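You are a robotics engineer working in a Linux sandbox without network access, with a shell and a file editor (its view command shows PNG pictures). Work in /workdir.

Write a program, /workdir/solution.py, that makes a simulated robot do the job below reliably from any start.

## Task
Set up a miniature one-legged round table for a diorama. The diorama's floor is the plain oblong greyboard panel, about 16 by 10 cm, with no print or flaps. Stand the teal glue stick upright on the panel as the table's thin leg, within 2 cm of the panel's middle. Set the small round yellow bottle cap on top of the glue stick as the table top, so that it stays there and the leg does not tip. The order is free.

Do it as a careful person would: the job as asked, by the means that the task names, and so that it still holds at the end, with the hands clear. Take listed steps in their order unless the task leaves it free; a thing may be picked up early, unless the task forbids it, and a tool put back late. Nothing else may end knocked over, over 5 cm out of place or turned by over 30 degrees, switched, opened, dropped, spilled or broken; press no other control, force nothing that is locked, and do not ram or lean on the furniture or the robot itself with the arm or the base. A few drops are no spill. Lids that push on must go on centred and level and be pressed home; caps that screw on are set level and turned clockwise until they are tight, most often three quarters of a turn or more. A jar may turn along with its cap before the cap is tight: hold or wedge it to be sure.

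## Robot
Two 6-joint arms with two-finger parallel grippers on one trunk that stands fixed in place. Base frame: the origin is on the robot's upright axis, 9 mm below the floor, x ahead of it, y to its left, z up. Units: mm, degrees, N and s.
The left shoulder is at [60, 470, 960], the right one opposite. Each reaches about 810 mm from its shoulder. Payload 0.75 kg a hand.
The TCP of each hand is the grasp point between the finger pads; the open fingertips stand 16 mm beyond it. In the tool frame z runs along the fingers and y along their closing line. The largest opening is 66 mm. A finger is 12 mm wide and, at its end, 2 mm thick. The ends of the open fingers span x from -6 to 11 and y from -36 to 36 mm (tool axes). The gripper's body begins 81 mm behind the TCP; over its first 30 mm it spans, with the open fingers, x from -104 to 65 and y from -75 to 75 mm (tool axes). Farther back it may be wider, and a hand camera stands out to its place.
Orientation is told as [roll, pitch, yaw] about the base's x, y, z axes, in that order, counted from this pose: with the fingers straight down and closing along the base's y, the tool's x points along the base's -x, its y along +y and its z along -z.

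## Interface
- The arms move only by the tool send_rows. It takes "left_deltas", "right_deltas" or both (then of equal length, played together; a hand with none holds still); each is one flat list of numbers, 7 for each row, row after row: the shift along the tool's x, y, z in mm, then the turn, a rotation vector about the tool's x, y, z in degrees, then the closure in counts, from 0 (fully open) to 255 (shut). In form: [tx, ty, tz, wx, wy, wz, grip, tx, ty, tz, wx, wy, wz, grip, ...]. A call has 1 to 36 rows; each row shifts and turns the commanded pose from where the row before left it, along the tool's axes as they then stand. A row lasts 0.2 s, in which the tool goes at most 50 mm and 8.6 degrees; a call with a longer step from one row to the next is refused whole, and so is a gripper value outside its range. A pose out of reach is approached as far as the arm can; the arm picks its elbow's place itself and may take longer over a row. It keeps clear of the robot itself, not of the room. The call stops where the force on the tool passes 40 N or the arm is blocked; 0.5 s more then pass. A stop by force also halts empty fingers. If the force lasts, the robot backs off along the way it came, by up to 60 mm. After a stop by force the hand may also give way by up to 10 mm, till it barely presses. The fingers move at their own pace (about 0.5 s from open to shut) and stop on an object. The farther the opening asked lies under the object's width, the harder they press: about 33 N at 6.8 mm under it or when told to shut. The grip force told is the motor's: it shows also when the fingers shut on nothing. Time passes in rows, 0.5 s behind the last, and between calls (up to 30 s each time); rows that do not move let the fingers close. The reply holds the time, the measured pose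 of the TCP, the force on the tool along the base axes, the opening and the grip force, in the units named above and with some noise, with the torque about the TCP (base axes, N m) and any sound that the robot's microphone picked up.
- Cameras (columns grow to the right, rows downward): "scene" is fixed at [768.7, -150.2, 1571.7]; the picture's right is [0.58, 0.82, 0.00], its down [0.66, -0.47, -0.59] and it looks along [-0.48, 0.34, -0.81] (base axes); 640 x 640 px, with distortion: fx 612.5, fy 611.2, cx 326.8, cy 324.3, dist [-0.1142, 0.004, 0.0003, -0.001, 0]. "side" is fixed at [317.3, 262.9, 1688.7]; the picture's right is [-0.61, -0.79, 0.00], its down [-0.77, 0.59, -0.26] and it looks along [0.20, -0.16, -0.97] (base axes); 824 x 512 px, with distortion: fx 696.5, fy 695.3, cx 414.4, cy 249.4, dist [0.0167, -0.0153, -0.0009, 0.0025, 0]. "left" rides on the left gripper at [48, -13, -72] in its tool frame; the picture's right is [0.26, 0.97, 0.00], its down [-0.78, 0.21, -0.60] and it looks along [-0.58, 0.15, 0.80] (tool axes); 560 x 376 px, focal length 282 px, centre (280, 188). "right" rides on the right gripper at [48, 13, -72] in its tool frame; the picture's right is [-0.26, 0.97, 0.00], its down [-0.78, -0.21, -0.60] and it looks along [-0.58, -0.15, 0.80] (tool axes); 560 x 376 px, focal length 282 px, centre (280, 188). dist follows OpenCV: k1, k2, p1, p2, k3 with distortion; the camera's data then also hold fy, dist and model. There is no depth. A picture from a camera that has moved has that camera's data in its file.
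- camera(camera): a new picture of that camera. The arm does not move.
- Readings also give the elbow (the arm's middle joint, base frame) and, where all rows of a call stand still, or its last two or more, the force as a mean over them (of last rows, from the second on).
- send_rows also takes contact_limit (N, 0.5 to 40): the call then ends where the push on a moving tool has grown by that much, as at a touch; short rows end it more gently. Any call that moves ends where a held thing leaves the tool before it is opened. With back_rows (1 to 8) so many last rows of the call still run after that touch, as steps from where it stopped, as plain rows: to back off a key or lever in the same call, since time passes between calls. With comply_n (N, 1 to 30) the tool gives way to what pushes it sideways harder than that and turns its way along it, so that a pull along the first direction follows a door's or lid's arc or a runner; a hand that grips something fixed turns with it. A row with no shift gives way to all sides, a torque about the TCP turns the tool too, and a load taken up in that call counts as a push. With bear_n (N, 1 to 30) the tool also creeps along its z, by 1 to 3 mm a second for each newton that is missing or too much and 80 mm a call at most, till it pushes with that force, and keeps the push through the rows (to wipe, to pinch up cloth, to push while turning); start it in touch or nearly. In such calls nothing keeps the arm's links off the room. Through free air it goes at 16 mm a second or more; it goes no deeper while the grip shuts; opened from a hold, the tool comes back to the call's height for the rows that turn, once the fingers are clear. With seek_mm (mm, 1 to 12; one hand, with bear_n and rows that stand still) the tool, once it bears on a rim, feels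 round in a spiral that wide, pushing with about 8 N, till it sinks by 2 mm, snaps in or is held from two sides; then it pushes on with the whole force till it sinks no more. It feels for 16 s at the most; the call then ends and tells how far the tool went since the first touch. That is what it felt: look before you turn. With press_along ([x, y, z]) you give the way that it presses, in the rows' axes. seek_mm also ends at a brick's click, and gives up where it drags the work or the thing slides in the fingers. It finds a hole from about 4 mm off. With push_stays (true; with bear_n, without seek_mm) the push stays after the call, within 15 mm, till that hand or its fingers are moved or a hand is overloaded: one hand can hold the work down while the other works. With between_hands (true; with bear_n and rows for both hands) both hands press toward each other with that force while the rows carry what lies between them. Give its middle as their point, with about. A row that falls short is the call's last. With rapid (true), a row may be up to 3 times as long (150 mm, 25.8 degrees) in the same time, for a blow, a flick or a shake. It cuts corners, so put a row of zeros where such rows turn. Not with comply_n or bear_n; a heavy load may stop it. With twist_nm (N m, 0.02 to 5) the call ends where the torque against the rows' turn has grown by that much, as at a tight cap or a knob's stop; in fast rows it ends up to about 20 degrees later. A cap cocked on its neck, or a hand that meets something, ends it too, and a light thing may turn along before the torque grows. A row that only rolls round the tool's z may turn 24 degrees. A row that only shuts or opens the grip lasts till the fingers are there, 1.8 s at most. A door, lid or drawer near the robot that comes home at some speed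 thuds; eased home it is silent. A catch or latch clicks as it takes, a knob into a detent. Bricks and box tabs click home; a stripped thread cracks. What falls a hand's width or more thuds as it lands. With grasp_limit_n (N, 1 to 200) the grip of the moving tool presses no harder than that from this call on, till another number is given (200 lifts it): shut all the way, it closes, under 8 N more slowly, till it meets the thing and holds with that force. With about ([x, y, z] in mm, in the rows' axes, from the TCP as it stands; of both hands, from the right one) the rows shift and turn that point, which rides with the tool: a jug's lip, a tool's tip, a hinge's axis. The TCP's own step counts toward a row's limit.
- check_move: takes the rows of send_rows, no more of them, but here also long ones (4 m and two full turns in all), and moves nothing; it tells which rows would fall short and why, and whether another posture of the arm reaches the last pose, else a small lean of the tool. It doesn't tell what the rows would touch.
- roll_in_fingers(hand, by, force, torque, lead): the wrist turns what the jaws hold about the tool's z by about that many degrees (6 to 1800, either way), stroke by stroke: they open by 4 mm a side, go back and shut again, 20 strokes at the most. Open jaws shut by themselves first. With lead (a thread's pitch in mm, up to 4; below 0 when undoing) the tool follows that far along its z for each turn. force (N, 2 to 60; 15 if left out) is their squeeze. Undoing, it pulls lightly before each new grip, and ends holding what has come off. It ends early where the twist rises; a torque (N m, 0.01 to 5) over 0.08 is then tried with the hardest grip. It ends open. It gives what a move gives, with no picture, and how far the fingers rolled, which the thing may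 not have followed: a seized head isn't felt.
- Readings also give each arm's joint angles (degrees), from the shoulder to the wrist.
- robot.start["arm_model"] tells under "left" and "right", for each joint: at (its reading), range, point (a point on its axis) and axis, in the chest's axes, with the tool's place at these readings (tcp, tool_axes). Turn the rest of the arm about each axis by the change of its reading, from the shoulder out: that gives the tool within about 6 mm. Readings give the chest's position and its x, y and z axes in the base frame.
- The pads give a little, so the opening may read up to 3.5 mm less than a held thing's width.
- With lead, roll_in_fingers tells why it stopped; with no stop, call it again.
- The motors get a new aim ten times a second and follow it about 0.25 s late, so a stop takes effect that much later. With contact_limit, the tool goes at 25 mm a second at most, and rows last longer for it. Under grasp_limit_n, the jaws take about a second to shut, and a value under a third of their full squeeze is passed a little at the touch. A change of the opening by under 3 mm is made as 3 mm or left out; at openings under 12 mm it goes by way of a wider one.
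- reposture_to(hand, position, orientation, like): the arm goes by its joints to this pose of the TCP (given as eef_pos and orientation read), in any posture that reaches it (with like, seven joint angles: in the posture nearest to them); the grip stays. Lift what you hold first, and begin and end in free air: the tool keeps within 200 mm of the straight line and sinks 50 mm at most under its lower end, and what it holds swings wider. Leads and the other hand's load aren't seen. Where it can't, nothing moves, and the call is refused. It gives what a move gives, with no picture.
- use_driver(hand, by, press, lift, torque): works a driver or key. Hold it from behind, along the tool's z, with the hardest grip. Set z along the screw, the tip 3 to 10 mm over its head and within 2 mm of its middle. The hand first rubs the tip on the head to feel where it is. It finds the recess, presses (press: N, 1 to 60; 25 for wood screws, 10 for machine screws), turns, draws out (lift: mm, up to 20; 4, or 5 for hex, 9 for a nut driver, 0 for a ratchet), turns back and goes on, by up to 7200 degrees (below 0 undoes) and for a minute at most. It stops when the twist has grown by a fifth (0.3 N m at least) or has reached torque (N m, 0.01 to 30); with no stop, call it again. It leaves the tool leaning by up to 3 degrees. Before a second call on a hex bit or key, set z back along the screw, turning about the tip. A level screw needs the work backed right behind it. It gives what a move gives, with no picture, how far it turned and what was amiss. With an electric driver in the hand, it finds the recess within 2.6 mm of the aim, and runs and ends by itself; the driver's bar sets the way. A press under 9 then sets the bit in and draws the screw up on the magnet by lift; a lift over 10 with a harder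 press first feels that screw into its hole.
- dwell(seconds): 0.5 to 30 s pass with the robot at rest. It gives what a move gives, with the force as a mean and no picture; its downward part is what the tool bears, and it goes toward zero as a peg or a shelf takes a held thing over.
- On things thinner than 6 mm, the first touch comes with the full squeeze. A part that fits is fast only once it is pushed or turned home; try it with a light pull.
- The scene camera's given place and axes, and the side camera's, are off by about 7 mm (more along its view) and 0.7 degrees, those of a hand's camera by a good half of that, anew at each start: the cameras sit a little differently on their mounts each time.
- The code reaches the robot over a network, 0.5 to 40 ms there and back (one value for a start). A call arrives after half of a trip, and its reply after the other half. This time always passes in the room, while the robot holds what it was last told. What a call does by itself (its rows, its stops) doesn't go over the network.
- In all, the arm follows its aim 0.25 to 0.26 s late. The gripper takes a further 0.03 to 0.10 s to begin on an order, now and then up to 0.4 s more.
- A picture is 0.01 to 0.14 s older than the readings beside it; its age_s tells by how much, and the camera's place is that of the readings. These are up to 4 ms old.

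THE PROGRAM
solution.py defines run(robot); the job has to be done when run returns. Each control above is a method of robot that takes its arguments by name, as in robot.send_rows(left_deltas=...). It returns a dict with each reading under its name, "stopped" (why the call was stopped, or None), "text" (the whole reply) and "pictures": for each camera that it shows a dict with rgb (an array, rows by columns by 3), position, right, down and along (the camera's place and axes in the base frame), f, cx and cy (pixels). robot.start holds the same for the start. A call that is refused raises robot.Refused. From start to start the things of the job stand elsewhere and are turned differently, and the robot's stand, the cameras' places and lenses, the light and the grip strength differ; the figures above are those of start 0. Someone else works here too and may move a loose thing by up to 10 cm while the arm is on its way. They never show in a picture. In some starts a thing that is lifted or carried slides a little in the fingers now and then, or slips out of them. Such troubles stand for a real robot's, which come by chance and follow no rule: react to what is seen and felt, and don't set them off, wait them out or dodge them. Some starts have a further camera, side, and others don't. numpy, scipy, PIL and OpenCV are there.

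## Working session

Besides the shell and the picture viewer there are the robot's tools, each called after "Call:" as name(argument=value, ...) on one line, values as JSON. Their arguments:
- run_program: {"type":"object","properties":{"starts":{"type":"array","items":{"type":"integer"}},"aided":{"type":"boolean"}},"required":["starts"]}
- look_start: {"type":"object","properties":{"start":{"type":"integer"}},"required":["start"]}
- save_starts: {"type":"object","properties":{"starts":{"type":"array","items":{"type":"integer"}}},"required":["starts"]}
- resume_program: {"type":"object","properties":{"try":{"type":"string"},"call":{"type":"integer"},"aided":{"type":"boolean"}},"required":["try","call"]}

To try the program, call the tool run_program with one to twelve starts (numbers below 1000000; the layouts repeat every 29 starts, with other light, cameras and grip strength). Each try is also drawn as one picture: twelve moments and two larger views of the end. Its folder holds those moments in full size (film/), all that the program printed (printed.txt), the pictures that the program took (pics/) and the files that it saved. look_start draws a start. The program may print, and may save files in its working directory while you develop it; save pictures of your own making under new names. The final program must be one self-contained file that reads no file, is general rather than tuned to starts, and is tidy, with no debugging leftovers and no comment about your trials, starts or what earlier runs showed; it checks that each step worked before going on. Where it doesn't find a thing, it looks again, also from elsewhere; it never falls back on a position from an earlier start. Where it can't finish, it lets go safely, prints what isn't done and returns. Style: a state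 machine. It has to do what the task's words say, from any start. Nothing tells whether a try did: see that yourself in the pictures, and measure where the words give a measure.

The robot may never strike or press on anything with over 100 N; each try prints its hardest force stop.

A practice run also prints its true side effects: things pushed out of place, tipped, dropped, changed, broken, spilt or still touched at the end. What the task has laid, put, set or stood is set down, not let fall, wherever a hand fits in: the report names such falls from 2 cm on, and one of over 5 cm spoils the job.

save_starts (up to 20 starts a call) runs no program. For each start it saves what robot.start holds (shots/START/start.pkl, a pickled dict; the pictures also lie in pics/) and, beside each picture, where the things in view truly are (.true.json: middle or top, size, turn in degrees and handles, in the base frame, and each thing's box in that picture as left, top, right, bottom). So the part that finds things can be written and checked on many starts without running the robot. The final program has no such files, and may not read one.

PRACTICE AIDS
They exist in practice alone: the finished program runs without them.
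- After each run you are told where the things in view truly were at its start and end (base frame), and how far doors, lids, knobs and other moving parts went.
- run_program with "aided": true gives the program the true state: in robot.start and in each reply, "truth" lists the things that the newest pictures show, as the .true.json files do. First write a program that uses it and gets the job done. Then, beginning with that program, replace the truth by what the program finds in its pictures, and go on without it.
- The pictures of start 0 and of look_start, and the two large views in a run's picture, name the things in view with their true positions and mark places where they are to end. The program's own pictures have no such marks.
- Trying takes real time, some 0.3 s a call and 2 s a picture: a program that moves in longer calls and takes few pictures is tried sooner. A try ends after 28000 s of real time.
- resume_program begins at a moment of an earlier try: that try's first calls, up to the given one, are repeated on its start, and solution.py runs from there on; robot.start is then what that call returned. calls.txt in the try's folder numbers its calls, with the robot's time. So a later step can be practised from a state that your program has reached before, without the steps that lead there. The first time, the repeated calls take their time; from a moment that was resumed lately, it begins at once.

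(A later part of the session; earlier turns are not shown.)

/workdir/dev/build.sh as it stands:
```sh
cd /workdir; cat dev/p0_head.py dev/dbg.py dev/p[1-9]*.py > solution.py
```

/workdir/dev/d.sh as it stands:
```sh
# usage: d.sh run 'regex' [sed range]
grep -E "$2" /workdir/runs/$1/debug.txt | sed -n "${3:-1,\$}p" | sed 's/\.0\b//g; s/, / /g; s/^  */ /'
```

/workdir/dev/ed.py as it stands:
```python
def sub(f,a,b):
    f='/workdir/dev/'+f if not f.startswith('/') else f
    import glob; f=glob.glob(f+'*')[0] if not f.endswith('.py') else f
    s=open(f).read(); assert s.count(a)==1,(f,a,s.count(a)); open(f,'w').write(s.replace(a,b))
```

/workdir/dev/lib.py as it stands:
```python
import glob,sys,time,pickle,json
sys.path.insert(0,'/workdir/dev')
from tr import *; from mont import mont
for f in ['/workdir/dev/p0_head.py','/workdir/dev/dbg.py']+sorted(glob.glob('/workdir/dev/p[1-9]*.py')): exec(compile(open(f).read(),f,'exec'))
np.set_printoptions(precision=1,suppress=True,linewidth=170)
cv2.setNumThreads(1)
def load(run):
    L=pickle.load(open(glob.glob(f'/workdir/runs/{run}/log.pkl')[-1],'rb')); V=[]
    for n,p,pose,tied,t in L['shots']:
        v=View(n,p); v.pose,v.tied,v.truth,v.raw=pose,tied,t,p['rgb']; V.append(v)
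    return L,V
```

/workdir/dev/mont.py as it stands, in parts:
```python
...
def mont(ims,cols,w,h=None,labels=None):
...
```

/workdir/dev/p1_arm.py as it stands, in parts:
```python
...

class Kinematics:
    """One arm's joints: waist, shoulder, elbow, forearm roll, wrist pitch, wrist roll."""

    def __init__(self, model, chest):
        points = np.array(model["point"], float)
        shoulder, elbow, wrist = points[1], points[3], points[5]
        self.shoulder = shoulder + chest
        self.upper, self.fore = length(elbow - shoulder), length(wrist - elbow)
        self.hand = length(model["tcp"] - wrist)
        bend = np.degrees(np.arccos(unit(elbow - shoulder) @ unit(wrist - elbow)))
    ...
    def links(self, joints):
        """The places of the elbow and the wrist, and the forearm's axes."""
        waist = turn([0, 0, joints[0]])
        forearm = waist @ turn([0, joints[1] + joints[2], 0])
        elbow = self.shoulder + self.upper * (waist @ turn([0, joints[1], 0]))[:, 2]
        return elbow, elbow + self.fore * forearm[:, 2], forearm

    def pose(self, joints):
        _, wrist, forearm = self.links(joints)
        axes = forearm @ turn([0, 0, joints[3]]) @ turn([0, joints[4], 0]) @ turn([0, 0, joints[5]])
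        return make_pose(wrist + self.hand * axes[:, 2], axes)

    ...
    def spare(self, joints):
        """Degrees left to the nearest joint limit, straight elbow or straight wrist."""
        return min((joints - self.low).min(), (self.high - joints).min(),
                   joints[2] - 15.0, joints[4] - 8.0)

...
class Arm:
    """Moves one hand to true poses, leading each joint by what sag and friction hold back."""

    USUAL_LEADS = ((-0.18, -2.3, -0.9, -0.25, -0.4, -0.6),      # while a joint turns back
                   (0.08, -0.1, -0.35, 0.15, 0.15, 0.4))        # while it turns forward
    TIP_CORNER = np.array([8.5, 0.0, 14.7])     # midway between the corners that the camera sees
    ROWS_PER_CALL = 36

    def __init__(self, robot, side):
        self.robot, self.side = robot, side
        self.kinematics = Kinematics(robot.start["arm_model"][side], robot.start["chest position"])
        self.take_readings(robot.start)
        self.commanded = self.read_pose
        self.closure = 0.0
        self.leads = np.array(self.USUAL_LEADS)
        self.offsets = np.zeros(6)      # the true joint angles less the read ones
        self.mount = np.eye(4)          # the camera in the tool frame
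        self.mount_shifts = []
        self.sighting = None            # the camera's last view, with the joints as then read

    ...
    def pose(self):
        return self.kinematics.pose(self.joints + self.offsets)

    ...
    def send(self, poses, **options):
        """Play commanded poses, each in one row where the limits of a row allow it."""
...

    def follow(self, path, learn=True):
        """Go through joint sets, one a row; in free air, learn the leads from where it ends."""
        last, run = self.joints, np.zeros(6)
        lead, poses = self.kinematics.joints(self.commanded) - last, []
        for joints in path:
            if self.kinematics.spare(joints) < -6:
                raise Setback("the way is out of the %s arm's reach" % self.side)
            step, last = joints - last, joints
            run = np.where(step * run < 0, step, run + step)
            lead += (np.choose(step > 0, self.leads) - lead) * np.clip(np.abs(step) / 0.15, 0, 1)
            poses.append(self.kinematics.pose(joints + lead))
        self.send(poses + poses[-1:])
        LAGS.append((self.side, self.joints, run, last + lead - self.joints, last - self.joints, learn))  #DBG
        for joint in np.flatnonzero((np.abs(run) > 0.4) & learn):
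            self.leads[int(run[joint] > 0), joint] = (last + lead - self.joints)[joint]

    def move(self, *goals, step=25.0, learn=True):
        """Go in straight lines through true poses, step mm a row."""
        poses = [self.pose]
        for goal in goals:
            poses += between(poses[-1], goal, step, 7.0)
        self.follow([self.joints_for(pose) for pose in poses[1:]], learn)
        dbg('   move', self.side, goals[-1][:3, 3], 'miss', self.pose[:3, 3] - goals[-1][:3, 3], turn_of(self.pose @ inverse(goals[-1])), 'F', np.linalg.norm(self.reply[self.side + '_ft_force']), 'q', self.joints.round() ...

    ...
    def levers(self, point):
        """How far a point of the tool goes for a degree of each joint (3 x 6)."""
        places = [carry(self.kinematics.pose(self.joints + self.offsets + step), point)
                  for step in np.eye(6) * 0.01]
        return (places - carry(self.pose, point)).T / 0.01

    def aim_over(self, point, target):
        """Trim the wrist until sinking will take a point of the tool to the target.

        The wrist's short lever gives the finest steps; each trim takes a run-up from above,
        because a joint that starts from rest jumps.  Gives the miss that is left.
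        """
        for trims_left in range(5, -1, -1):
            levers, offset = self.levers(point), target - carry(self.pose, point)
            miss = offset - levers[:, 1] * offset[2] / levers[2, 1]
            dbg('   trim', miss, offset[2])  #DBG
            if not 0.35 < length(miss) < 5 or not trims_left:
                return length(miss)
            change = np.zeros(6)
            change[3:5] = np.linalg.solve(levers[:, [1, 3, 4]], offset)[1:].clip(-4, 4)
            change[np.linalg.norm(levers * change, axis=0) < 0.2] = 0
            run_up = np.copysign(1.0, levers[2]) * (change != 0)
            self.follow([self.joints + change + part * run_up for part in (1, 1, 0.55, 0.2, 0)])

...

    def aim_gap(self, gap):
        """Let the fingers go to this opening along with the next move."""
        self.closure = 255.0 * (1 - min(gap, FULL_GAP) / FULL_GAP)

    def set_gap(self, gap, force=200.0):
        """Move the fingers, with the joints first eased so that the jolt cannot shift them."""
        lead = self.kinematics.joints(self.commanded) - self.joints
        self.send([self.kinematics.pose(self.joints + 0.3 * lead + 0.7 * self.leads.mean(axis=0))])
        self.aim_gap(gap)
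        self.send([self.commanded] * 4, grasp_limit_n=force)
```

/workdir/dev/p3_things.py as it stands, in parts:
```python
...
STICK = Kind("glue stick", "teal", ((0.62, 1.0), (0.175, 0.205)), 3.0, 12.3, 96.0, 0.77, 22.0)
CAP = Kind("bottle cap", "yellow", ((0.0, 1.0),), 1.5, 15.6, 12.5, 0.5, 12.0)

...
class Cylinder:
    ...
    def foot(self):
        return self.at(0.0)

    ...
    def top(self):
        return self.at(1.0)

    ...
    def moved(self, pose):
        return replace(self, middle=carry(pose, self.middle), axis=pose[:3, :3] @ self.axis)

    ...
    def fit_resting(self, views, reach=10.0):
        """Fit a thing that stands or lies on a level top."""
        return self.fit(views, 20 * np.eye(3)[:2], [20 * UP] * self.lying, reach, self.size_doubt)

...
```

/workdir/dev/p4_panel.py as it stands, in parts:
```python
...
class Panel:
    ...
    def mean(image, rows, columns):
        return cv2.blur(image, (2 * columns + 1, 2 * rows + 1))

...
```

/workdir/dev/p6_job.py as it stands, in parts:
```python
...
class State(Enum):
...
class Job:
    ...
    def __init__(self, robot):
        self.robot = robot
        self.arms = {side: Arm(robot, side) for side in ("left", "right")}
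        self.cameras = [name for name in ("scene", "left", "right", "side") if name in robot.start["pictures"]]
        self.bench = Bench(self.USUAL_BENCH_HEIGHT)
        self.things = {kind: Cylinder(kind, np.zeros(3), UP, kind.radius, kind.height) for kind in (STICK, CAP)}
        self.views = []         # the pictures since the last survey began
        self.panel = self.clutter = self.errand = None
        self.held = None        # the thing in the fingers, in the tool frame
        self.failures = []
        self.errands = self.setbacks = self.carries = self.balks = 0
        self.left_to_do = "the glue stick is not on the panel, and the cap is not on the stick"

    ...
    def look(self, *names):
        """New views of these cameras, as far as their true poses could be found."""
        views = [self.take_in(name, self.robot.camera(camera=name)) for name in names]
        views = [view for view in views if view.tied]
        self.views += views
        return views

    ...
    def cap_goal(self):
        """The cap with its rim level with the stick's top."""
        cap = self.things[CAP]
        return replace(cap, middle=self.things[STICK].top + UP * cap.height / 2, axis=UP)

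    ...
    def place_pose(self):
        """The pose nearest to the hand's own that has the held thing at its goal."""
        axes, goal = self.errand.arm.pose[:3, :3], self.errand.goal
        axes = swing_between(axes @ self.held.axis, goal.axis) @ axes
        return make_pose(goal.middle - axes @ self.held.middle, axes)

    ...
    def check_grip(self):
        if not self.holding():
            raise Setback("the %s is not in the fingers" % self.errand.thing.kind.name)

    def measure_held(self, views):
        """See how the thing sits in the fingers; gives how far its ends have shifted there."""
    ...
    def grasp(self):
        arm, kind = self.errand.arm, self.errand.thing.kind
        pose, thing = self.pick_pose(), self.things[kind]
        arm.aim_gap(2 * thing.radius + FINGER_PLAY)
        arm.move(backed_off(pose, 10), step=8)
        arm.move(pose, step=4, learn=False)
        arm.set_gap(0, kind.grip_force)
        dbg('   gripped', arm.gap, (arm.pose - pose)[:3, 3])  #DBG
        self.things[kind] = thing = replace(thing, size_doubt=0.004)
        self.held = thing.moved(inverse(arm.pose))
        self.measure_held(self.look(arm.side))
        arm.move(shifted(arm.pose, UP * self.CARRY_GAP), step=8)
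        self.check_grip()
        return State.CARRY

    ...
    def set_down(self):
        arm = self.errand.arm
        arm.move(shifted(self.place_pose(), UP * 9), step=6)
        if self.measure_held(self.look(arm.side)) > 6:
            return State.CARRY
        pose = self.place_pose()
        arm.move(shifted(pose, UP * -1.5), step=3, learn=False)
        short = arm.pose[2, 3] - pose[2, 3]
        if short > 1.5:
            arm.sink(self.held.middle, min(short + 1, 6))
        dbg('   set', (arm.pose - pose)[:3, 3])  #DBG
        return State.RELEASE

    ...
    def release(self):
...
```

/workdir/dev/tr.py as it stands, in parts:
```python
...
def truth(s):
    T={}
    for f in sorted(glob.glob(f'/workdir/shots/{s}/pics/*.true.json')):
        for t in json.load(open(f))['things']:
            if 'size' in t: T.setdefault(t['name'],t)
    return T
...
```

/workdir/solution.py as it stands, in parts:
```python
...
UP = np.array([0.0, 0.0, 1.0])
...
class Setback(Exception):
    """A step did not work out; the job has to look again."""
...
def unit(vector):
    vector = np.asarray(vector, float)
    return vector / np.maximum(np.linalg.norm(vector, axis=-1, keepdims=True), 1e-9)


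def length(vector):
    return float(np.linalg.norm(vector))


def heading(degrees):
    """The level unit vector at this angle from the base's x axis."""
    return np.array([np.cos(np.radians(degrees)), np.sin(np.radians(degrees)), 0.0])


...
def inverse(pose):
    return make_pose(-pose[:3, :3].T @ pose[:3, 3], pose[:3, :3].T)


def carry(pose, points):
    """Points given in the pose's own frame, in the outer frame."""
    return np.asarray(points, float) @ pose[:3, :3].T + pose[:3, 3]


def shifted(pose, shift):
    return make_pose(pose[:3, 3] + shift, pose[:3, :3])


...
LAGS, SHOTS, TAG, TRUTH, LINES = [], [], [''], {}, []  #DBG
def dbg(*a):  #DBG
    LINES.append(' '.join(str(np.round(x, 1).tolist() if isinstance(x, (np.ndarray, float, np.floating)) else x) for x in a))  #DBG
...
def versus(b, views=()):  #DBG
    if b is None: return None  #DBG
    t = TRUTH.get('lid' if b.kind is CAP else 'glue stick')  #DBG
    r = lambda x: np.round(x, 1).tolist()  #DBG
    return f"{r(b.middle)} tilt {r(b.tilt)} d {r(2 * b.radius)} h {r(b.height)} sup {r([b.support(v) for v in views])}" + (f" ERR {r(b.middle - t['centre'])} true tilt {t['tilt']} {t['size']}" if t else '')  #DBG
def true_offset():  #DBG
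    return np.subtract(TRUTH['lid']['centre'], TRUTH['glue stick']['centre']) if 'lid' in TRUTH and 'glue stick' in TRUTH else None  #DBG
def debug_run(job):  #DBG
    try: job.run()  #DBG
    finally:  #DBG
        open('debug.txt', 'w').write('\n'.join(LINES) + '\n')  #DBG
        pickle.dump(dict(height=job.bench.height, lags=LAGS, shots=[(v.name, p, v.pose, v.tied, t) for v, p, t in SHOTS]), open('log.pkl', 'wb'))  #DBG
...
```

View /workdir/v/a.png

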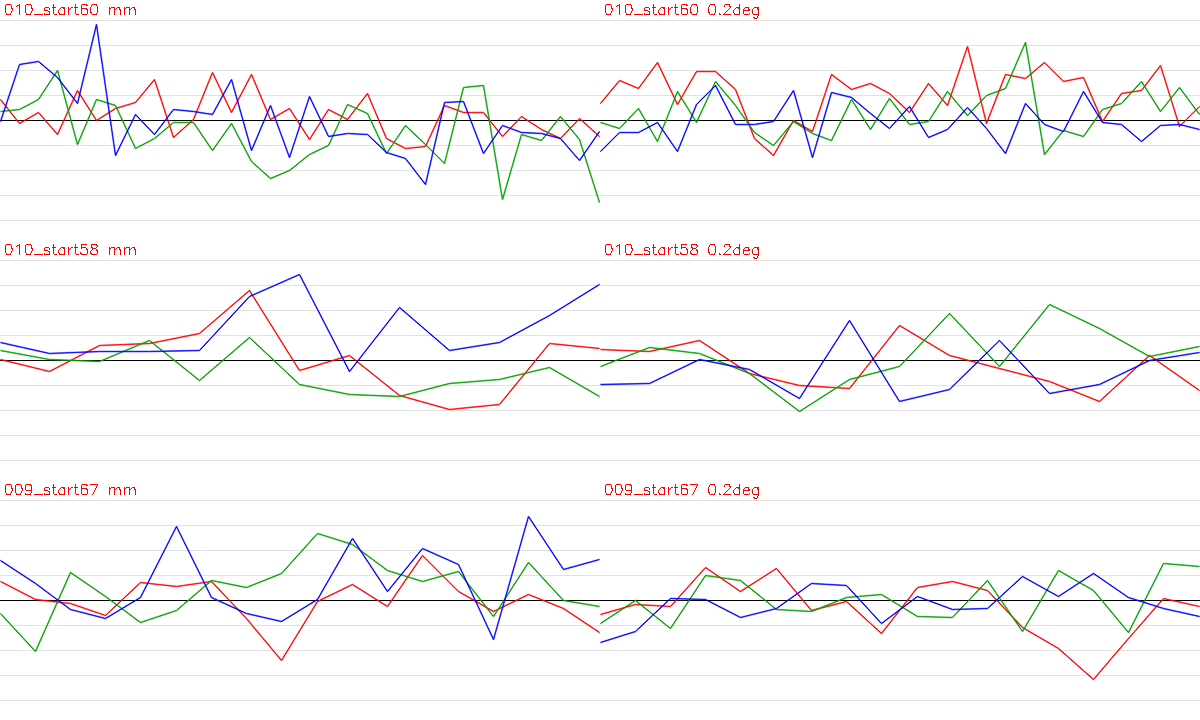

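```bash
cd /workdir
python - <<'E'
import sys; sys.path.insert(0,'dev')
from ed import sub
s=open('dev/p1_arm.py').read()
a=s.index("    USUAL_LEADS"); b=s.index("    TIP_CORNER")
s=s[:a]+'''    # Leads in degrees, while a joint turns back and while it turns forward.
    FRICTION_LEADS = np.array([[-0.2, 0.06, -0.7, -0.15, -0.3, -0.3], [0.13, 0.32, 0.1, 0.19, 0.2, 0.1]])
    LEADS_PER_MM_OF_REACH = np.outer([-0.0057, -0.0013], np.eye(6)[SHOULDER])
'''+s[b:]
a=s.index("    def follow"); b=s.index("    def move")
s=s[:a]+'''    def leads(self, joints):
        reach = length((self.kinematics.links(joints)[1] - self.kinematics.shoulder)[:2])
        return self.FRICTION_LEADS + self.LEADS_PER_MM_OF_REACH * reach + self.local_leads

    def follow(self, path, learn=True):
        """Go through joint sets, one a row; in free air, learn from the miss for moves near by."""
        last, run = self.joints, np.zeros(6)
        lead, poses = self.kinematics.joints(self.commanded) - last, []
        for joints in path:
            if self.kinematics.spare(joints) < -6:
                raise Setback("the way is out of the %s arm's reach" % self.side)
            step, last = joints - last, joints
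            run = np.where(step * run < 0, step, run + step)
            self.local_leads *= np.exp(-np.abs(step).max() / 15)
            lead += (np.choose(step > 0, self.leads(joints)) - lead) * np.clip(np.abs(step) / 0.15, 0, 1)
            poses.append(self.kinematics.pose(joints + lead))
        self.send(poses + poses[-1:])
        LAGS.append((self.side, self.joints, run, last + lead - self.joints, last - self.joints, learn))  #DBG
        self.local_leads += 0.7 * (last - self.joints) * (np.abs(run) > 0.4) * learn

'''+s[b:]
a=s.index("    def aim_over"); b=s.index("    def aim_gap")
s=s[:a]+'''    def line_up(self, point, target, last_joint):
        """Creep until turning one last joint alone will take a point of the tool to the target.

        Gives the miss that is left at each of the three big joints, in mm.
        """
        tolerance = np.array([0.45, 1.0, 0.7])
        for _ in range(30):
            levers = self.levers(point)[:, :3]
            angles = np.linalg.solve(levers, target - carry(self.pose, point))
            angles[last_joint] = 0
            miss = angles * np.linalg.norm(levers, axis=0)
            due = (np.abs(miss) > tolerance) & ((miss > 0) | (np.arange(3) != SHOULDER))
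            dbg('   creep', miss)  #DBG
            if not due.any():
                break
            steps = np.copysign(np.clip(0.6 * np.abs(angles), 0.045, 0.25), angles) * due
            self.send([self.kinematics.pose(self.kinematics.joints(self.commanded) + np.pad(steps, (0, 3)))])
        return miss

    def sink(self, joint, point, height):
        """Lower a point of the tool to a height by one joint alone, so that no other stirs."""
        change = np.eye(6)[joint] * min(height - carry(self.pose, point)[2], 0) / self.levers(point)[2, joint]
        self.follow([self.joints + part * change for part in np.linspace(0, 1, 8)[1:]], learn=False)

'''+s[b:]
s=s.replace("        self.leads = np.array(self.USUAL_LEADS)\n","        self.local_leads = np.zeros(6)\n").replace("self.leads.mean(axis=0)","self.leads(self.joints).mean(axis=0)")
s=s.replace("\nclass Kinematics:","\nSHOULDER, ELBOW = 1, 2\n\n\nclass Kinematics:")
open('dev/p1_arm.py','w').write(s)
sub('p6_job.py','''            arm.sink(self.held.middle, min(short + 1, 6))''','''            arm.sink(SHOULDER, np.zeros(3), pose[2, 3] - 1)''')
sub('p6_job.py','''        self.things[kind] = thing = replace(thing, size_doubt=0.004)
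        self.held = thing.moved(inverse(arm.pose))
        self.measure_held(self.look(arm.side))
''','''        thing = replace(thing, size_doubt=0.004).fit(self.look(arm.side), 4 * np.eye(3), [], 10.0)
        self.things[kind], self.held = thing, thing.moved(inverse(arm.pose))
        dbg('   in hand', self.held.middle, versus(thing, self.views[-1:]))  #DBG
        self.check_grip()
''')
E
cat > dev/x_seat.py <<'E'


class Trial(Job):
    N = 12
    def seat_cap(self):
        arm = self.errand.arm; res = []
        for i in range(self.N):
            tilt, joint = ((10, ELBOW), (0, SHOULDER))[i >= self.N // 2]
            stick = self.things[STICK]
            out = unit((stick.top - arm.kinematics.shoulder) * [1, 1, 0])
            axis = unit(UP + out * np.tan(np.radians(tilt)))
            self.errand = replace(self.errand, goal=replace(self.held, axis=axis, middle=stick.top + axis * self.held.height / 2))
            lever = arm.levers(self.held.foot)[:, joint]
            hover = shifted(self.place_pose(), lever / lever[2] * 8 + UP * 4)
            arm.move(shifted(hover, UP * 16), step=6); arm.move(hover, step=4)
            views = self.look(arm.side, *(name for name in self.cameras if name not in self.arms))
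            self.measure_held(views)
            stick = self.things[STICK] = stick.fit_resting(self.views[-7:], reach=5)
            n = len(LINES); miss = arm.line_up(self.held.foot, stick.top, joint); n = len(LINES) - n
            arm.sink(joint, self.held.foot, stick.top[2] - 3.5)
            frame = np.array([out, np.cross(UP, out), UP])
            mid = frame @ (carry(arm.pose, self.held.foot) - stick.top)
            arm.sink(SHOULDER, self.held.foot, stick.top[2] - 8)
            self.measure_held(self.look(arm.side)); cap = self.held.moved(arm.pose)
            dbg('TRY', tilt, 'bend', arm.joints[2].round(), 'calls', n, 'miss', miss, 'mid', mid, 'end', frame @ (cap.foot - stick.top), cap.tilt, 'true', frame @ true_offset(), TRUTH['lid']['tilt'], TRUTH['glue stick']['tilt'])
            res.append(int(cap.foot[2] < stick.top[2] - 4))
            if i < self.N - 1: arm.move(shifted(arm.pose, UP * 30), step=4)
        print(res)
        self.release()
        return State.END


def run(robot):
    debug_run(Trial(robot))
E
sh dev/build.sh; cat dev/x_seat.py >> solution.py; python -c "import solution"
```

```text
(no output)
```

Call:
run_program(starts=[58,59,60], aided=true)

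```text
start 58: the program ran to its end; ended at 571 s after 418 calls; force stops 3, the hardest at 40 N; side effects: none; picture: runs/015_start58/film.png
truly, at the start (base frame, mm): glue stick middle [519.0, 312.0, 856.0], turned -166.0 degrees; greyboard panel middle [508.0, 151.0, 810.0], turned 129.0 degrees; lid middle [516.0, -33.0, 815.0], turned 91.0 degrees; water bottle middle [442.0, 574.0, 915.0], turned 19.0 degrees; lot stamp middle [566.0, 419.0, 846.0], turned -179.0 degrees; blank wall middle [642.0, -125.0, 809.0], turned to 0.0 degrees (shut 0.0, open 90.0); blank wall middle [666.0, 316.0, 814.0], turned to 0.0 degrees (shut 0.0, open 90.0); blank wall middle [664.0, 315.0, 812.0], turned to 0.0 degrees (shut 0.0, open 90.0); blank wall middle [664.0, 310.0, 811.0], turned to 0.0 degrees (shut 0.0, open 90.0); blank wall middle [663.0, 310.0, 809.0], turned to 0.0 degrees (shut 0.0, open 90.0); blank wall middle [713.0, -64.0, 809.0], turned to 0.0 degrees (shut 0.0, open 90.0); tape roll middle [731.0, 81.0, 881.0], turned to 0.0 degrees (shut 0.0, open 360.0); grey card tray middle [693.0, 520.0, 826.0], turned 101.0 degrees; greyboard blank middle [708.0, -130.0, 809.0], turned 85.0 degrees; blank wall middle [717.0, 387.0, 811.0], turned to -0.0 degrees (shut 0.0, open 90.0); blank wall middle [721.0, 392.0, 814.0], turned to -0.0 degrees (shut 0.0, open 90.0)
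truly, at the end (base frame, mm): glue stick middle [503.0, 141.0, 858.0], turned 180.0 degrees; greyboard panel middle [507.0, 143.0, 810.0], turned 129.0 degrees; lid middle [500.0, 71.0, 817.0], turned 103.0 degrees; water bottle middle [442.0, 574.0, 915.0], turned 19.0 degrees; grey cord middle [564.0, -386.0, 811.0]
truly, parts that move: blank wall turns from 0 (shut) to 90 (open) degrees: 0 at the start, 0 to 0 on the way, 0 at the end; blank wall turns from 0 (shut) to 90 (open) degrees: 0 at the start, 0 to 0 on the way, 0 at the end; blank wall turns from 0 (shut) to 90 (open) degrees: 0 at the start, 0 to 0 on the way, 0 at the end; blank wall turns from 0 (shut) to 90 (open) degrees: 0 at the start, 0 to 0 on the way, 0 at the end; blank wall turns from 0 (shut) to 90 (open) degrees: 0 at the start, 0 to 0 on the way, 0 at the end; blank wall turns from 0 (shut) to 90 (open) degrees: 0 at the start, 0 to 0 on the way, 0 at the end; tape roll turns from 0 (shut) to 360 (open) degrees: 0 at the start, 0 to 0 on the way, 0 at the end; blank wall turns from 0 (shut) to 90 (open) degrees: -0 at the start, -0 to -0 on the way, -0 at the end
Setback in SEAT_CAP: the left arm was stopped (stopped in row 4 (left hand): the force on the tool passed its limit at 40 N (the readings are from after the stop); the commanded pose is now the measured one)
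Setback in SEAT_CAP: the left arm was stopped (stopped in row 1 (left hand): the force on the tool passed its limit at 40 N (the readings are from after the stop); the commanded pose is now the measured one)
Setback in SEAT_CAP: the left arm was stopped (stopped in row 1 (left hand): the force on the tool passed its limit at 40 N (the readings are from after the stop); the commanded pose is now the measured one)
Setback in APPROACH: the bottle cap is not seen where it was
Setback in APPROACH: the bottle cap is not seen where it was
Setback in APPROACH: the bottle cap is not seen where it was
Setback in APPROACH: the bottle cap is not seen where it was
Setback in APPROACH: the bottle cap is not seen where it was
Setback in APPROACH: the bottle cap is not seen where it was
Setback in DECIDE: the way is out of the left arm's reach
Setback in SURVEY: the way is out of the left arm's reach
Setback in SURVEY: the way is out of the left arm's reach
Setback in SURVEY: the way is out of the left arm's reach
Not done: the cap is not set level on the stick.

start 59: the program ran to its end; ended at 110 s after 66 calls; force stops 0; side effects: none; picture: runs/015_start59/film.png
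truly, at the start (base frame, mm): glue stick middle [433.0, 195.0, 842.0], turned 51.0 degrees; greyboard panel middle [482.0, 45.0, 796.0], turned -104.0 degrees; lid middle [367.0, -168.0, 801.0], turned 85.0 degrees; lot stamp middle [469.0, 275.0, 832.0], turned 175.0 degrees; water bottle middle [535.0, 369.0, 901.0], turned 132.0 degrees; blank wall middle [634.0, -125.0, 795.0], turned to 0.0 degrees (shut 0.0, open 90.0); greyboard blank middle [699.0, -138.0, 795.0], turned 79.0 degrees; blank wall middle [686.0, -203.0, 795.0], turned to 0.0 degrees (shut 0.0, open 90.0); blank wall middle [712.0, -74.0, 795.0], turned to 0.0 degrees (shut 0.0, open 90.0); grey cord middle [450.0, -430.0, 796.0]; tape roll middle [747.0, 69.0, 867.0], turned to 0.0 degrees (shut 0.0, open 360.0)
truly, at the end (base frame, mm): glue stick middle [481.0, 43.0, 844.0], turned -18.0 degrees; greyboard panel middle [482.0, 45.0, 796.0], turned -104.0 degrees; lid middle [373.0, -160.0, 801.0], turned 71.0 degrees; blank wall middle [634.0, -125.0, 795.0], turned to 0.0 degrees (shut 0.0, open 90.0); water bottle middle [535.0, 369.0, 901.0], turned 132.0 degrees; grey cord middle [450.0, -430.0, 796.0]; lot stamp middle [469.0, 275.0, 832.0], turned 175.0 degrees; blank wall middle [686.0, -203.0, 795.0], turned to 0.0 degrees (shut 0.0, open 90.0); greyboard blank middle [699.0, -138.0, 795.0], turned 79.0 degrees; blank wall middle [712.0, -74.0, 795.0], turned to 0.0 degrees (shut 0.0, open 90.0); tape dispenser middle [714.0, -316.0, 842.0], turned 1.0 degrees; blank wall middle [764.0, -151.0, 795.0], turned to 0.0 degrees (shut 0.0, open 90.0); tape roll middle [747.0, 69.0, 867.0], turned to 0.0 degrees (shut 0.0, open 360.0)
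truly, parts that move: blank wall turns from 0 (shut) to 90 (open) degrees: 0 at the start, 0 to 0 on the way, 0 at the end; blank wall turns from 0 (shut) to 90 (open) degrees: 0 at the start, 0 to 0 on the way, 0 at the end; blank wall turns from 0 (shut) to 90 (open) degrees: 0 at the start, 0 to 0 on the way, 0 at the end; tape roll turns from 0 (shut) to 360 (open) degrees: 0 at the start, 0 to 0 on the way, 0 at the end; blank wall turns from 0 (shut) to 90 (open) degrees: 0 at the start, 0 to 0 on the way, 0 at the end; blank wall turns from 0 (shut) to 90 (open) degrees: 0 at the start, 0 to 0 on the way, 0 at the end; blank wall turns from 0 (shut) to 90 (open) degrees: 0 at the start, 0 to 0 on the way, 0 at the end; blank wall turns from 0 (shut) to 90 (open) degrees: 0 at the start, 0 to 0 on the way, 0 at the end
Setback in SEAT_CAP: the way is out of the right arm's reach
Setback in CARRY: the bottle cap cannot be set down as it is held
Setback in CARRY: the bottle cap cannot be set down as it is held
Setback in CARRY: the bottle cap cannot be set down as it is held
Setback in CARRY: the bottle cap cannot be set down as it is held
Setback in CARRY: the bottle cap cannot be set down as it is held
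Setback in CARRY: the bottle cap cannot be set down as it is held
Setback in CARRY: the bottle cap cannot be set down as it is held
Not done: the cap is not set level on the stick.

start 60: the program ran to its end; ended at 259 s after 198 calls; force stops 0; side effects: none; picture: runs/015_start60/film.png
truly, at the start (base frame, mm): glue stick middle [473.0, 64.0, 853.0], turned -87.0 degrees; greyboard panel middle [485.0, -80.0, 807.0], turned 47.0 degrees; lid middle [554.0, -273.0, 812.0], turned 84.0 degrees; grey cord middle [550.0, -388.0, 808.0]; blank wall middle [690.0, -175.0, 806.0], turned to 0.0 degrees (shut 0.0, open 90.0)
truly, at the end (base frame, mm): glue stick middle [486.0, -93.0, 855.0], turned -62.0 degrees; greyboard panel middle [485.0, -80.0, 807.0], turned 47.0 degrees; lid middle [556.0, -274.0, 812.0], turned -8.0 degrees; grey cord middle [550.0, -388.0, 808.0]; blank wall middle [690.0, -175.0, 806.0], turned to 0.0 degrees (shut 0.0, open 90.0); blank wall middle [740.0, -253.0, 806.0], turned to 0.0 degrees (shut 0.0, open 90.0); tape dispenser middle [767.0, -367.0, 853.0], turned 0.0 degrees; greyboard blank middle [754.0, -189.0, 806.0], turned 78.0 degrees; blank wall middle [768.0, -124.0, 806.0], turned to 0.0 degrees (shut 0.0, open 90.0); blank wall middle [819.0, -203.0, 806.0], turned to 0.0 degrees (shut 0.0, open 90.0); tape roll middle [804.0, 18.0, 878.0], turned to 0.0 degrees (shut 0.0, open 360.0); long lilac cover middle [528.0, -667.0, 845.0], turned 126.0 degrees; long lilac cover middle [527.0, -666.0, 840.0], turned 126.0 degrees; long lilac cover middle [528.0, -667.0, 843.0], turned 127.0 degrees; long lilac cover middle [528.0, -662.0, 828.0], turned 126.0 degrees; long lilac cover middle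 [527.0, -671.0, 855.0], turned 126.0 degrees
truly, parts that move: blank wall turns from 0 (shut) to 90 (open) degrees: 0 at the start, 0 to 0 on the way, 0 at the end; blank wall turns from 0 (shut) to 90 (open) degrees: 0 at the start, 0 to 0 on the way, 0 at the end; tape roll turns from 0 (shut) to 360 (open) degrees: 0 at the start, 0 to 0 on the way, 0 at the end; blank wall turns from 0 (shut) to 90 (open) degrees: 0 at the start, 0 to 0 on the way, 0 at the end; blank wall turns from 0 (shut) to 90 (open) degrees: 0 at the start, 0 to 0 on the way, 0 at the end; blank wall turns from 0 (shut) to 90 (open) degrees: 0 at the start, 0 to 0 on the way, 0 at the end; blank wall turns from 0 (shut) to 90 (open) degrees: 0 at the start, 0 to 0 on the way, 0 at the end; blank wall turns from 0 (shut) to 90 (open) degrees: 0 at the start, 0 to 0 on the way, 0 at the end
Setback in SEAT_CAP: the way is out of the right arm's reach
Setback in CARRY: the bottle cap cannot be set down as it is held
Setback in CARRY: the bottle cap cannot be set down as it is held
Setback in CARRY: the bottle cap cannot be set down as it is held
Setback in CARRY: the bottle cap cannot be set down as it is held
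Setback in CARRY: the bottle cap cannot be set down as it is held
Setback in CARRY: the bottle cap cannot be set down as it is held
Setback in CARRY: the bottle cap cannot be set down as it is held
Not done: the cap is not set level on the stick.
```

```bash
cd /workdir && for r in 58 59 60; do echo == $r; sh dev/d.sh 015_start$r 'TRY|STOP'| cut -c1-170; done
```

```text
== 58
TRY 10 bend 72 calls 5 miss [-0.3 -0.7 0] mid [-0.6 0.5 -1.6] end [-0.6 -0.2 -0.1] 5.4 true [0.6 -0.8 54] 5 1
TRY 10 bend 63 calls 3 miss [0.2 -0.4 0] mid [-0 1.4 -1.8] end [-1.3 1.8 -1.8] 13.2 true [2.2 0.3 53] 11 2
TRY 10 bend 66 calls 2 miss [-0.3 0.8 0] mid [-2.9 0.6 -3.9] end [-2.9 0.5 -4.3] 15.1 true [0.8 0.6 49] 12 1
TRY 10 bend 70 calls 2 miss [-0 0.2 0] mid [0.5 1.1 -0.9] end [-3 -0.5 -3.4] 17 true [0.6 -0.8 51] 15 2
TRY 10 bend 74 calls 23 miss [-0.2 -7.3 0] mid [1.2 -0.6 -5.2] end [11.2 -4.3 3.4] 12.7 true [12.7 2.9 43] 68 3
STOP clock: 192.8
TRY 10 bend 33 calls 1 miss [-0.3 0.3 0] mid [1.8 -0.6 11.6] end [2.6 -3.3 7.7] 8.3 true [2.2 0.4 63] 90 1
TRY 10 bend 27 calls 7 miss [-0.1 -0.1 0] mid [-2.8 0.2 11.3] end [-2.8 -3.8 9.6] 11.9 true [-0.6 0.8 65] 95 7
STOP clock: 250
STOP clock: 282.7
== 59
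== 60
TRY 10 bend 40 calls 7 miss [0.3 -1.3 0] mid [-1.7 -0.7 -5.2] end [-2.2 -0.3 -7.2] 12.2 true [0.7 0.8 47] 13 1
TRY 10 bend 41 calls 9 miss [-0.3 1 0] mid [-4.3 0.2 -6.4] end [-4.8 0.3 -6.4] 12.5 true [-0.8 0.7 47] 13 2
TRY 10 bend 41 calls 3 miss [0 0.5 0] mid [-5.7 -0.6 -6.3] end [-5.7 -0.6 -6] 12.9 true [-0.7 -0.8 47] 13 3
TRY 10 bend 40 calls 1 miss [0.4 -2.8 0] mid [1.5 -1.7 -2] end [-1.6 -0.7 -1.6] 20.5 true [2.9 -1.2 51] 22 5
TRY 10 bend 56 calls 1 miss [-0.1 -1.6 0] mid [1.7 0.1 -0.4] end [2.3 -0.8 -1.1] 5 true [-2.8 -0.2 54] 4 1
TRY 10 bend 32 calls 16 miss [0.3 -2.7 0] mid [1.8 0.5 -2.2] end [2.5 -0.2 -0.7] 3.8 true [0.7 0.8 53] 4 2
TRY 0 bend 31 calls 4 miss [-0 0 -0.3] mid [-0.2 0 -0.3] end [-0.6 0.6 -1.7] 2.1 true [1.4 0.1 53] 7 1
TRY 0 bend 33 calls 5 miss [-0.3 0 0.2] mid [-0.1 0.1 -0.5] end [-0.4 0.2 -8.5] 2.8 true [-0.8 0.7 45] 5 0
TRY 0 bend 22 calls 7 miss [-0.1 0 0.2] mid [-0.2 1.6 -6.3] end [-0.8 1.5 -9.4] 2 true [-1.5 1.3 45] 1 1
```

```bash
cd /workdir
python - <<'E'
import sys; sys.path.insert(0,'dev')
from ed import sub
s=open('dev/p1_arm.py').read()
a=s.index("    def line_up"); b=s.index("    def aim_gap")
s=s[:a]+'''    def line_up(self, point, target):
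        """Creep with waist and elbow until the shoulder alone can take a point to the target.

        Gives the miss that is left.
        """
        for _ in range(30):
            levers = self.levers(point)
            angles = np.linalg.solve(levers, target - carry(self.pose, point)) * [1, 0, 1]
            miss = np.abs(angles) * np.linalg.norm(levers[:2], axis=0)
            dbg('   creep', miss * np.sign(angles), carry(self.pose, point)[2] - target[2])  #DBG
            if miss.max() < 0.42:
                break
            steps = np.copysign(np.clip(0.6 * np.abs(angles), 0.045, 0.25), angles) * (miss >= 0.42)
            self.send([self.kinematics.pose(self.kinematics.joints(self.commanded) + np.pad(steps, (0, 3)))])
        return length(miss)

    def set_height(self, point, height, learn=True):
        """Raise or lower a point of the tool by the shoulder alone, so that no other joint stirs."""
        change = np.eye(6)[1] * (height - carry(self.pose, point)[2]) / self.levers(point)[2, 1]
        self.follow([self.joints + part * change for part in np.linspace(0, 1, 6)[1:]], learn)

'''+s[b:]
s=s.replace("\nSHOULDER, ELBOW = 1, 2\n\n\nclass Kinematics:","\nclass Kinematics:").replace("[SHOULDER]","[1]")
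s=s.replace('for a degree of each joint (3 x 6)."""','for a degree of the waist, shoulder and elbow."""').replace("np.eye(6) * 0.01]","np.eye(6)[:3] * 0.01]")
open('dev/p1_arm.py','w').write(s)
sub('p6_job.py','''arm.sink(SHOULDER, np.zeros(3), pose[2, 3] - 1)''','''arm.set_height(np.zeros(3), pose[2, 3] - 1, learn=False)''')
sub('p3_things.py','0.5, 12.0)','0.5, 18.0)')
E
cat > dev/x_seat.py <<'E'


class Trial(Job):
    N = 24
    def seat_cap(self):
        arm = self.errand.arm; res = []; rng = np.random.default_rng(1)
        views = []; pose = shifted(self.place_pose(), UP * 22)
        for sign in (-1, 1):
            arm.move(shifted(pose, sign * 40 * pose[:3, 1]), step=10); views += self.look(arm.side)
        stick = replace(self.things[STICK], size_doubt=0.03).fit_resting(views, reach=5)
        dbg('X stick', (stick.middle - self.things[STICK].middle) * 10, versus(stick, views))
        self.things[STICK] = stick; self.errand = replace(self.errand, goal=self.cap_goal())
        arm.move(shifted(self.place_pose(), UP * 22), shifted(self.place_pose(), UP * 8), step=5)
        views += self.look(arm.side); self.measure_held(views[-1:])
        stick = stick.fit_resting(views + views[-1:], reach=3)
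        dbg('X stick', (stick.middle - self.things[STICK].middle) * 10, versus(stick, views), 'q', arm.joints.round(), 'gaze', np.degrees(np.arccos(-views[-1].pose[2, 2])))
        side = unit(arm.pose[:3, 1] * [1, 1, 0]); frame = np.array([np.cross(side, UP), side, UP])
        off = lambda: frame @ (carry(arm.pose, self.held.foot) - stick.top)
        for i in range(self.N):
            aim = stick.top + heading(137.5 * i) * 0.42 * np.sqrt(i) * (i < self.N - 1)
            arm.set_height(self.held.foot, stick.top[2] + 4)
            n = len(LINES); arm.line_up(self.held.foot, aim); n = len(LINES) - n
            before = off(); lever = frame @ arm.levers(self.held.foot)[:, 1]
            arm.set_height(self.held.foot, stick.top[2] - 4.5, learn=False)
            after = off(); slid = 0
            if i % 4 == 3: slid = self.measure_held(self.look(arm.side))
            res.append((before - lever / lever[2] * before[2], before[2], after, n, slid, off()))
            if i < self.N - 1: arm.set_height(self.held.foot, stick.top[2] + 9)
        pickle.dump(res, open('taps.pkl', 'wb'))
        self.release()
        return State.END


def run(robot):
    debug_run(Trial(robot))
E
cat > dev/taps.py <<'E'
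from lib import *
ims=[];lab=[]
for r in sorted(glob.glob(f'/workdir/runs/{sys.argv[1]}/taps.pkl')):
    R=pickle.load(open(r,'rb')); im=np.full((400,400,3),255,np.uint8); P=lambda p:np.intp(200+60*p[:2]*[1,-1])
    for k in (1,2,3): cv2.circle(im,(200,200),60*k,(210,)*3)
    for b,g,a,n,s,o in R:
        c=(0,150,0) if a[2]<-2.2 else (0,0,255); cv2.circle(im,P(b),5,c,-1); cv2.line(im,P(b),P(a),c)
    ims.append(im); lab.append(r.split('/')[3])
    print(lab[-1],'gap',np.array([x[1] for x in R]).round().astype(int),'\n depth',np.array([x[2][2] for x in R]),'\n calls',[x[3] for x in R],'\n jump at look',[np.round(x[5]-x[2],1).tolist() for x in R[3::4]])
cv2.imwrite('/workdir/v/a.png',mont(ims,3,400,400,lab))
E
sh dev/build.sh; cat dev/x_seat.py >> solution.py; python -c "import solution"; cd dev; python -c "
from tr import *
import collections
print(sorted(collections.Counter(sum(truth(s)['glue stick']['size'][:2])/2 for s in range(40)).items()), collections.Counter(tuple(truth(s)['lid']['size']) for s in range(40) if 'lid' in truth(s)))"
```

```text
[(23.0, 3), (23.5, 5), (24.0, 6), (24.5, 8), (25.0, 2), (25.5, 11), (26.5, 5)] Counter({(32.0, 32.0, 13.0): 40})
```

Call:
run_program(starts=[58,59,60], aided=true)

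```text
start 58: the program ran to its end; ended at 420 s after 390 calls; force stops 0; side effects: glue stick tipped; water bottle/cap was dropped, not set down; picture: runs/016_start58/film.png
truly, at the start (base frame, mm): glue stick middle [519.0, 312.0, 856.0], turned -166.0 degrees; greyboard panel middle [508.0, 151.0, 810.0], turned 129.0 degrees; lid middle [516.0, -33.0, 815.0], turned 91.0 degrees; water bottle middle [442.0, 574.0, 915.0], turned 19.0 degrees; lot stamp middle [566.0, 419.0, 846.0], turned -179.0 degrees; blank wall middle [642.0, -125.0, 809.0], turned to 0.0 degrees (shut 0.0, open 90.0); blank wall middle [666.0, 316.0, 814.0], turned to 0.0 degrees (shut 0.0, open 90.0); blank wall middle [664.0, 315.0, 812.0], turned to 0.0 degrees (shut 0.0, open 90.0); blank wall middle [664.0, 310.0, 811.0], turned to 0.0 degrees (shut 0.0, open 90.0); blank wall middle [663.0, 310.0, 809.0], turned to 0.0 degrees (shut 0.0, open 90.0); blank wall middle [713.0, -64.0, 809.0], turned to 0.0 degrees (shut 0.0, open 90.0); tape roll middle [731.0, 81.0, 881.0], turned to 0.0 degrees (shut 0.0, open 360.0); grey card tray middle [693.0, 520.0, 826.0], turned 101.0 degrees; greyboard blank middle [708.0, -130.0, 809.0], turned 85.0 degrees; blank wall middle [717.0, 387.0, 811.0], turned to -0.0 degrees (shut 0.0, open 90.0); blank wall middle [721.0, 392.0, 814.0], turned to -0.0 degrees (shut 0.0, open 90.0)
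truly, at the end (base frame, mm): glue stick middle [457.0, 166.0, 824.0], turned -94.0 degrees; greyboard panel middle [507.0, 152.0, 810.0], turned 129.0 degrees; lid middle [552.0, 145.0, 817.0], turned 32.0 degrees; blank wall middle [663.0, 310.0, 809.0], turned to 0.0 degrees (shut 0.0, open 90.0); blank wall middle [664.0, 310.0, 811.0], turned to 0.0 degrees (shut 0.0, open 90.0); tape roll middle [731.0, 81.0, 881.0], turned to 0.0 degrees (shut 0.0, open 360.0); blank wall middle [664.0, 315.0, 812.0], turned to 0.0 degrees (shut 0.0, open 90.0); blank wall middle [666.0, 316.0, 814.0], turned to 0.0 degrees (shut 0.0, open 90.0); lot stamp middle [566.0, 419.0, 846.0], turned -179.0 degrees; blank wall middle [739.0, 255.0, 809.0], turned to 0.0 degrees (shut 0.0, open 90.0); blank wall middle [739.0, 259.0, 812.0], turned to 0.0 degrees (shut 0.0, open 90.0); blank wall middle [741.0, 261.0, 814.0], turned to 0.0 degrees (shut 0.0, open 90.0); blank wall middle [741.0, 257.0, 811.0], turned to 0.0 degrees (shut 0.0, open 90.0); tape dispenser middle [763.0, 81.0, 856.0], turned -1.0 degrees; greyboard blank middle [730.0, 324.0, 812.0], turned 98.0 degrees; greyboard blank middle [731.0, 326.0, 814.0], turned 99.0 degrees
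truly, parts that move: blank wall turns from 0 (shut) to 90 (open) degrees: 0 at the start, 0 to 0 on the way, 0 at the end; blank wall turns from 0 (shut) to 90 (open) degrees: 0 at the start, 0 to 0 on the way, 0 at the end; blank wall turns from 0 (shut) to 90 (open) degrees: 0 at the start, 0 to 0 on the way, 0 at the end; blank wall turns from 0 (shut) to 90 (open) degrees: 0 at the start, 0 to 0 on the way, 0 at the end; blank wall turns from 0 (shut) to 90 (open) degrees: 0 at the start, 0 to 0 on the way, 0 at the end; blank wall turns from 0 (shut) to 90 (open) degrees: 0 at the start, 0 to 0 on the way, 0 at the end; tape roll turns from 0 (shut) to 360 (open) degrees: 0 at the start, 0 to 0 on the way, 0 at the end; blank wall turns from 0 (shut) to 90 (open) degrees: -0 at the start, -0 to -0 on the way, -0 at the end

start 59: the program ran to its end; ended at 893 s after 733 calls; force stops 0; side effects: water bottle/cap was dropped, not set down; picture: runs/016_start59/film.png
truly, at the start (base frame, mm): glue stick middle [433.0, 195.0, 842.0], turned 51.0 degrees; greyboard panel middle [482.0, 45.0, 796.0], turned -104.0 degrees; lid middle [367.0, -168.0, 801.0], turned 85.0 degrees; lot stamp middle [469.0, 275.0, 832.0], turned 175.0 degrees; water bottle middle [535.0, 369.0, 901.0], turned 132.0 degrees; blank wall middle [634.0, -125.0, 795.0], turned to 0.0 degrees (shut 0.0, open 90.0); greyboard blank middle [699.0, -138.0, 795.0], turned 79.0 degrees; blank wall middle [686.0, -203.0, 795.0], turned to 0.0 degrees (shut 0.0, open 90.0); blank wall middle [712.0, -74.0, 795.0], turned to 0.0 degrees (shut 0.0, open 90.0); grey cord middle [450.0, -430.0, 796.0]; tape roll middle [747.0, 69.0, 867.0], turned to 0.0 degrees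 (shut 0.0, open 360.0)
truly, at the end (base frame, mm): glue stick middle [474.0, 32.0, 844.0], turned 29.0 degrees; greyboard panel middle [479.0, 40.0, 796.0], turned -104.0 degrees; lid middle [484.0, 88.0, 803.0], turned 99.0 degrees; lot stamp middle [469.0, 275.0, 832.0], turned 175.0 degrees; water bottle middle [535.0, 369.0, 901.0], turned 132.0 degrees; tape roll middle [747.0, 69.0, 867.0], turned to 0.0 degrees (shut 0.0, open 360.0); blank wall middle [634.0, -125.0, 795.0], turned to 0.0 degrees (shut 0.0, open 90.0); blank wall middle [705.0, 304.0, 795.0], turned to 0.0 degrees (shut 0.0, open 90.0); blank wall middle [706.0, 304.0, 797.0], turned to 0.0 degrees (shut 0.0, open 90.0); blank wall middle [707.0, 309.0, 798.0], turned to 0.0 degrees (shut 0.0, open 90.0); blank wall middle [708.0, 310.0, 800.0], turned to 0.0 degrees (shut 0.0, open 90.0); tape dispenser middle [778.0, 65.0, 842.0], turned -7.0 degrees; blank wall middle [712.0, -74.0, 795.0], turned to 0.0 degrees (shut 0.0, open 90.0); grey cord middle [450.0, -430.0, 796.0]; blank wall middle [774.0, 241.0, 795.0], turned to 0.0 degrees (shut 0.0, open 90.0); blank wall middle [775.0, 245.0, 798.0], turned to 0.0 degrees (shut 0.0, open 90.0)
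truly, parts that move: blank wall turns from 0 (shut) to 90 (open) degrees: 0 at the start, 0 to 0 on the way, 0 at the end; blank wall turns from 0 (shut) to 90 (open) degrees: 0 at the start, 0 to 0 on the way, 0 at the end; blank wall turns from 0 (shut) to 90 (open) degrees: 0 at the start, 0 to 0 on the way, 0 at the end; tape roll turns from 0 (shut) to 360 (open) degrees: 0 at the start, 0 to 0 on the way, 0 at the end; blank wall turns from 0 (shut) to 90 (open) degrees: 0 at the start, 0 to 0 on the way, 0 at the end; blank wall turns from 0 (shut) to 90 (open) degrees: 0 at the start, 0 to 0 on the way, 0 at the end; blank wall turns from 0 (shut) to 90 (open) degrees: 0 at the start, 0 to 0 on the way, 0 at the end; blank wall turns from 0 (shut) to 90 (open) degrees: 0 at the start, 0 to 0 on the way, 0 at the end
Setback in CARRY: the left arm was stopped (stopped in row 9 (left hand): the held thing left the tool; the commanded pose is now the measured one)
Setback in SEAT_CAP: the right arm was stopped (stopped in row 6 (right hand): the held thing left the tool; the commanded pose is now the measured one)

start 60: the program ran to its end; ended at 411 s after 388 calls; force stops 0; side effects: none; picture: runs/016_start60/film.png
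truly, at the start (base frame, mm): glue stick middle [473.0, 64.0, 853.0], turned -87.0 degrees; greyboard panel middle [485.0, -80.0, 807.0], turned 47.0 degrees; lid middle [554.0, -273.0, 812.0], turned 84.0 degrees; grey cord middle [550.0, -388.0, 808.0]; blank wall middle [690.0, -175.0, 806.0], turned to 0.0 degrees (shut 0.0, open 90.0)
truly, at the end (base frame, mm): glue stick middle [485.0, -81.0, 855.0], turned -55.0 degrees; greyboard panel middle [485.0, -80.0, 807.0], turned 47.0 degrees; lid middle [488.0, -80.0, 904.0], turned 128.0 degrees; blank wall middle [690.0, -175.0, 806.0], turned to 0.0 degrees (shut 0.0, open 90.0); blank wall middle [768.0, -124.0, 806.0], turned to 0.0 degrees (shut 0.0, open 90.0); greyboard blank middle [754.0, -189.0, 806.0], turned 78.0 degrees; grey cord middle [550.0, -388.0, 808.0]; lot stamp middle [661.0, 168.0, 843.0], turned 174.0 degrees; blank wall middle [740.0, -253.0, 806.0], turned to 0.0 degrees (shut 0.0, open 90.0); tape roll middle [804.0, 18.0, 878.0], turned to 0.0 degrees (shut 0.0, open 360.0); blank wall middle [819.0, -203.0, 806.0], turned to 0.0 degrees (shut 0.0, open 90.0); tape dispenser middle [836.0, 14.0, 853.0], turned -8.0 degrees; water bottle middle [666.0, 268.0, 912.0], turned 45.0 degrees; tape dispenser middle [767.0, -367.0, 853.0], turned 0.0 degrees; tape strip end middle [885.0, 7.0, 888.0], turned -8.0 degrees
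truly, parts that move: blank wall turns from 0 (shut) to 90 (open) degrees: 0 at the start, 0 to 0 on the way, 0 at the end; blank wall turns from 0 (shut) to 90 (open) degrees: 0 at the start, 0 to 0 on the way, 0 at the end; tape roll turns from 0 (shut) to 360 (open) degrees: 0 at the start, 0 to 0 on the way, 0 at the end; blank wall turns from 0 (shut) to 90 (open) degrees: 0 at the start, 0 to 0 on the way, 0 at the end; blank wall turns from 0 (shut) to 90 (open) degrees: 0 at the start, 0 to 0 on the way, 0 at the end; blank wall turns from 0 (shut) to 90 (open) degrees: 0 at the start, 0 to 0 on the way, 0 at the end; blank wall turns from 0 (shut) to 90 (open) degrees: 0 at the start, 0 to 0 on the way, 0 at the end; blank wall turns from 0 (shut) to 90 (open) degrees: 0 at the start, 0 to 0 on the way, 0 at the end
```

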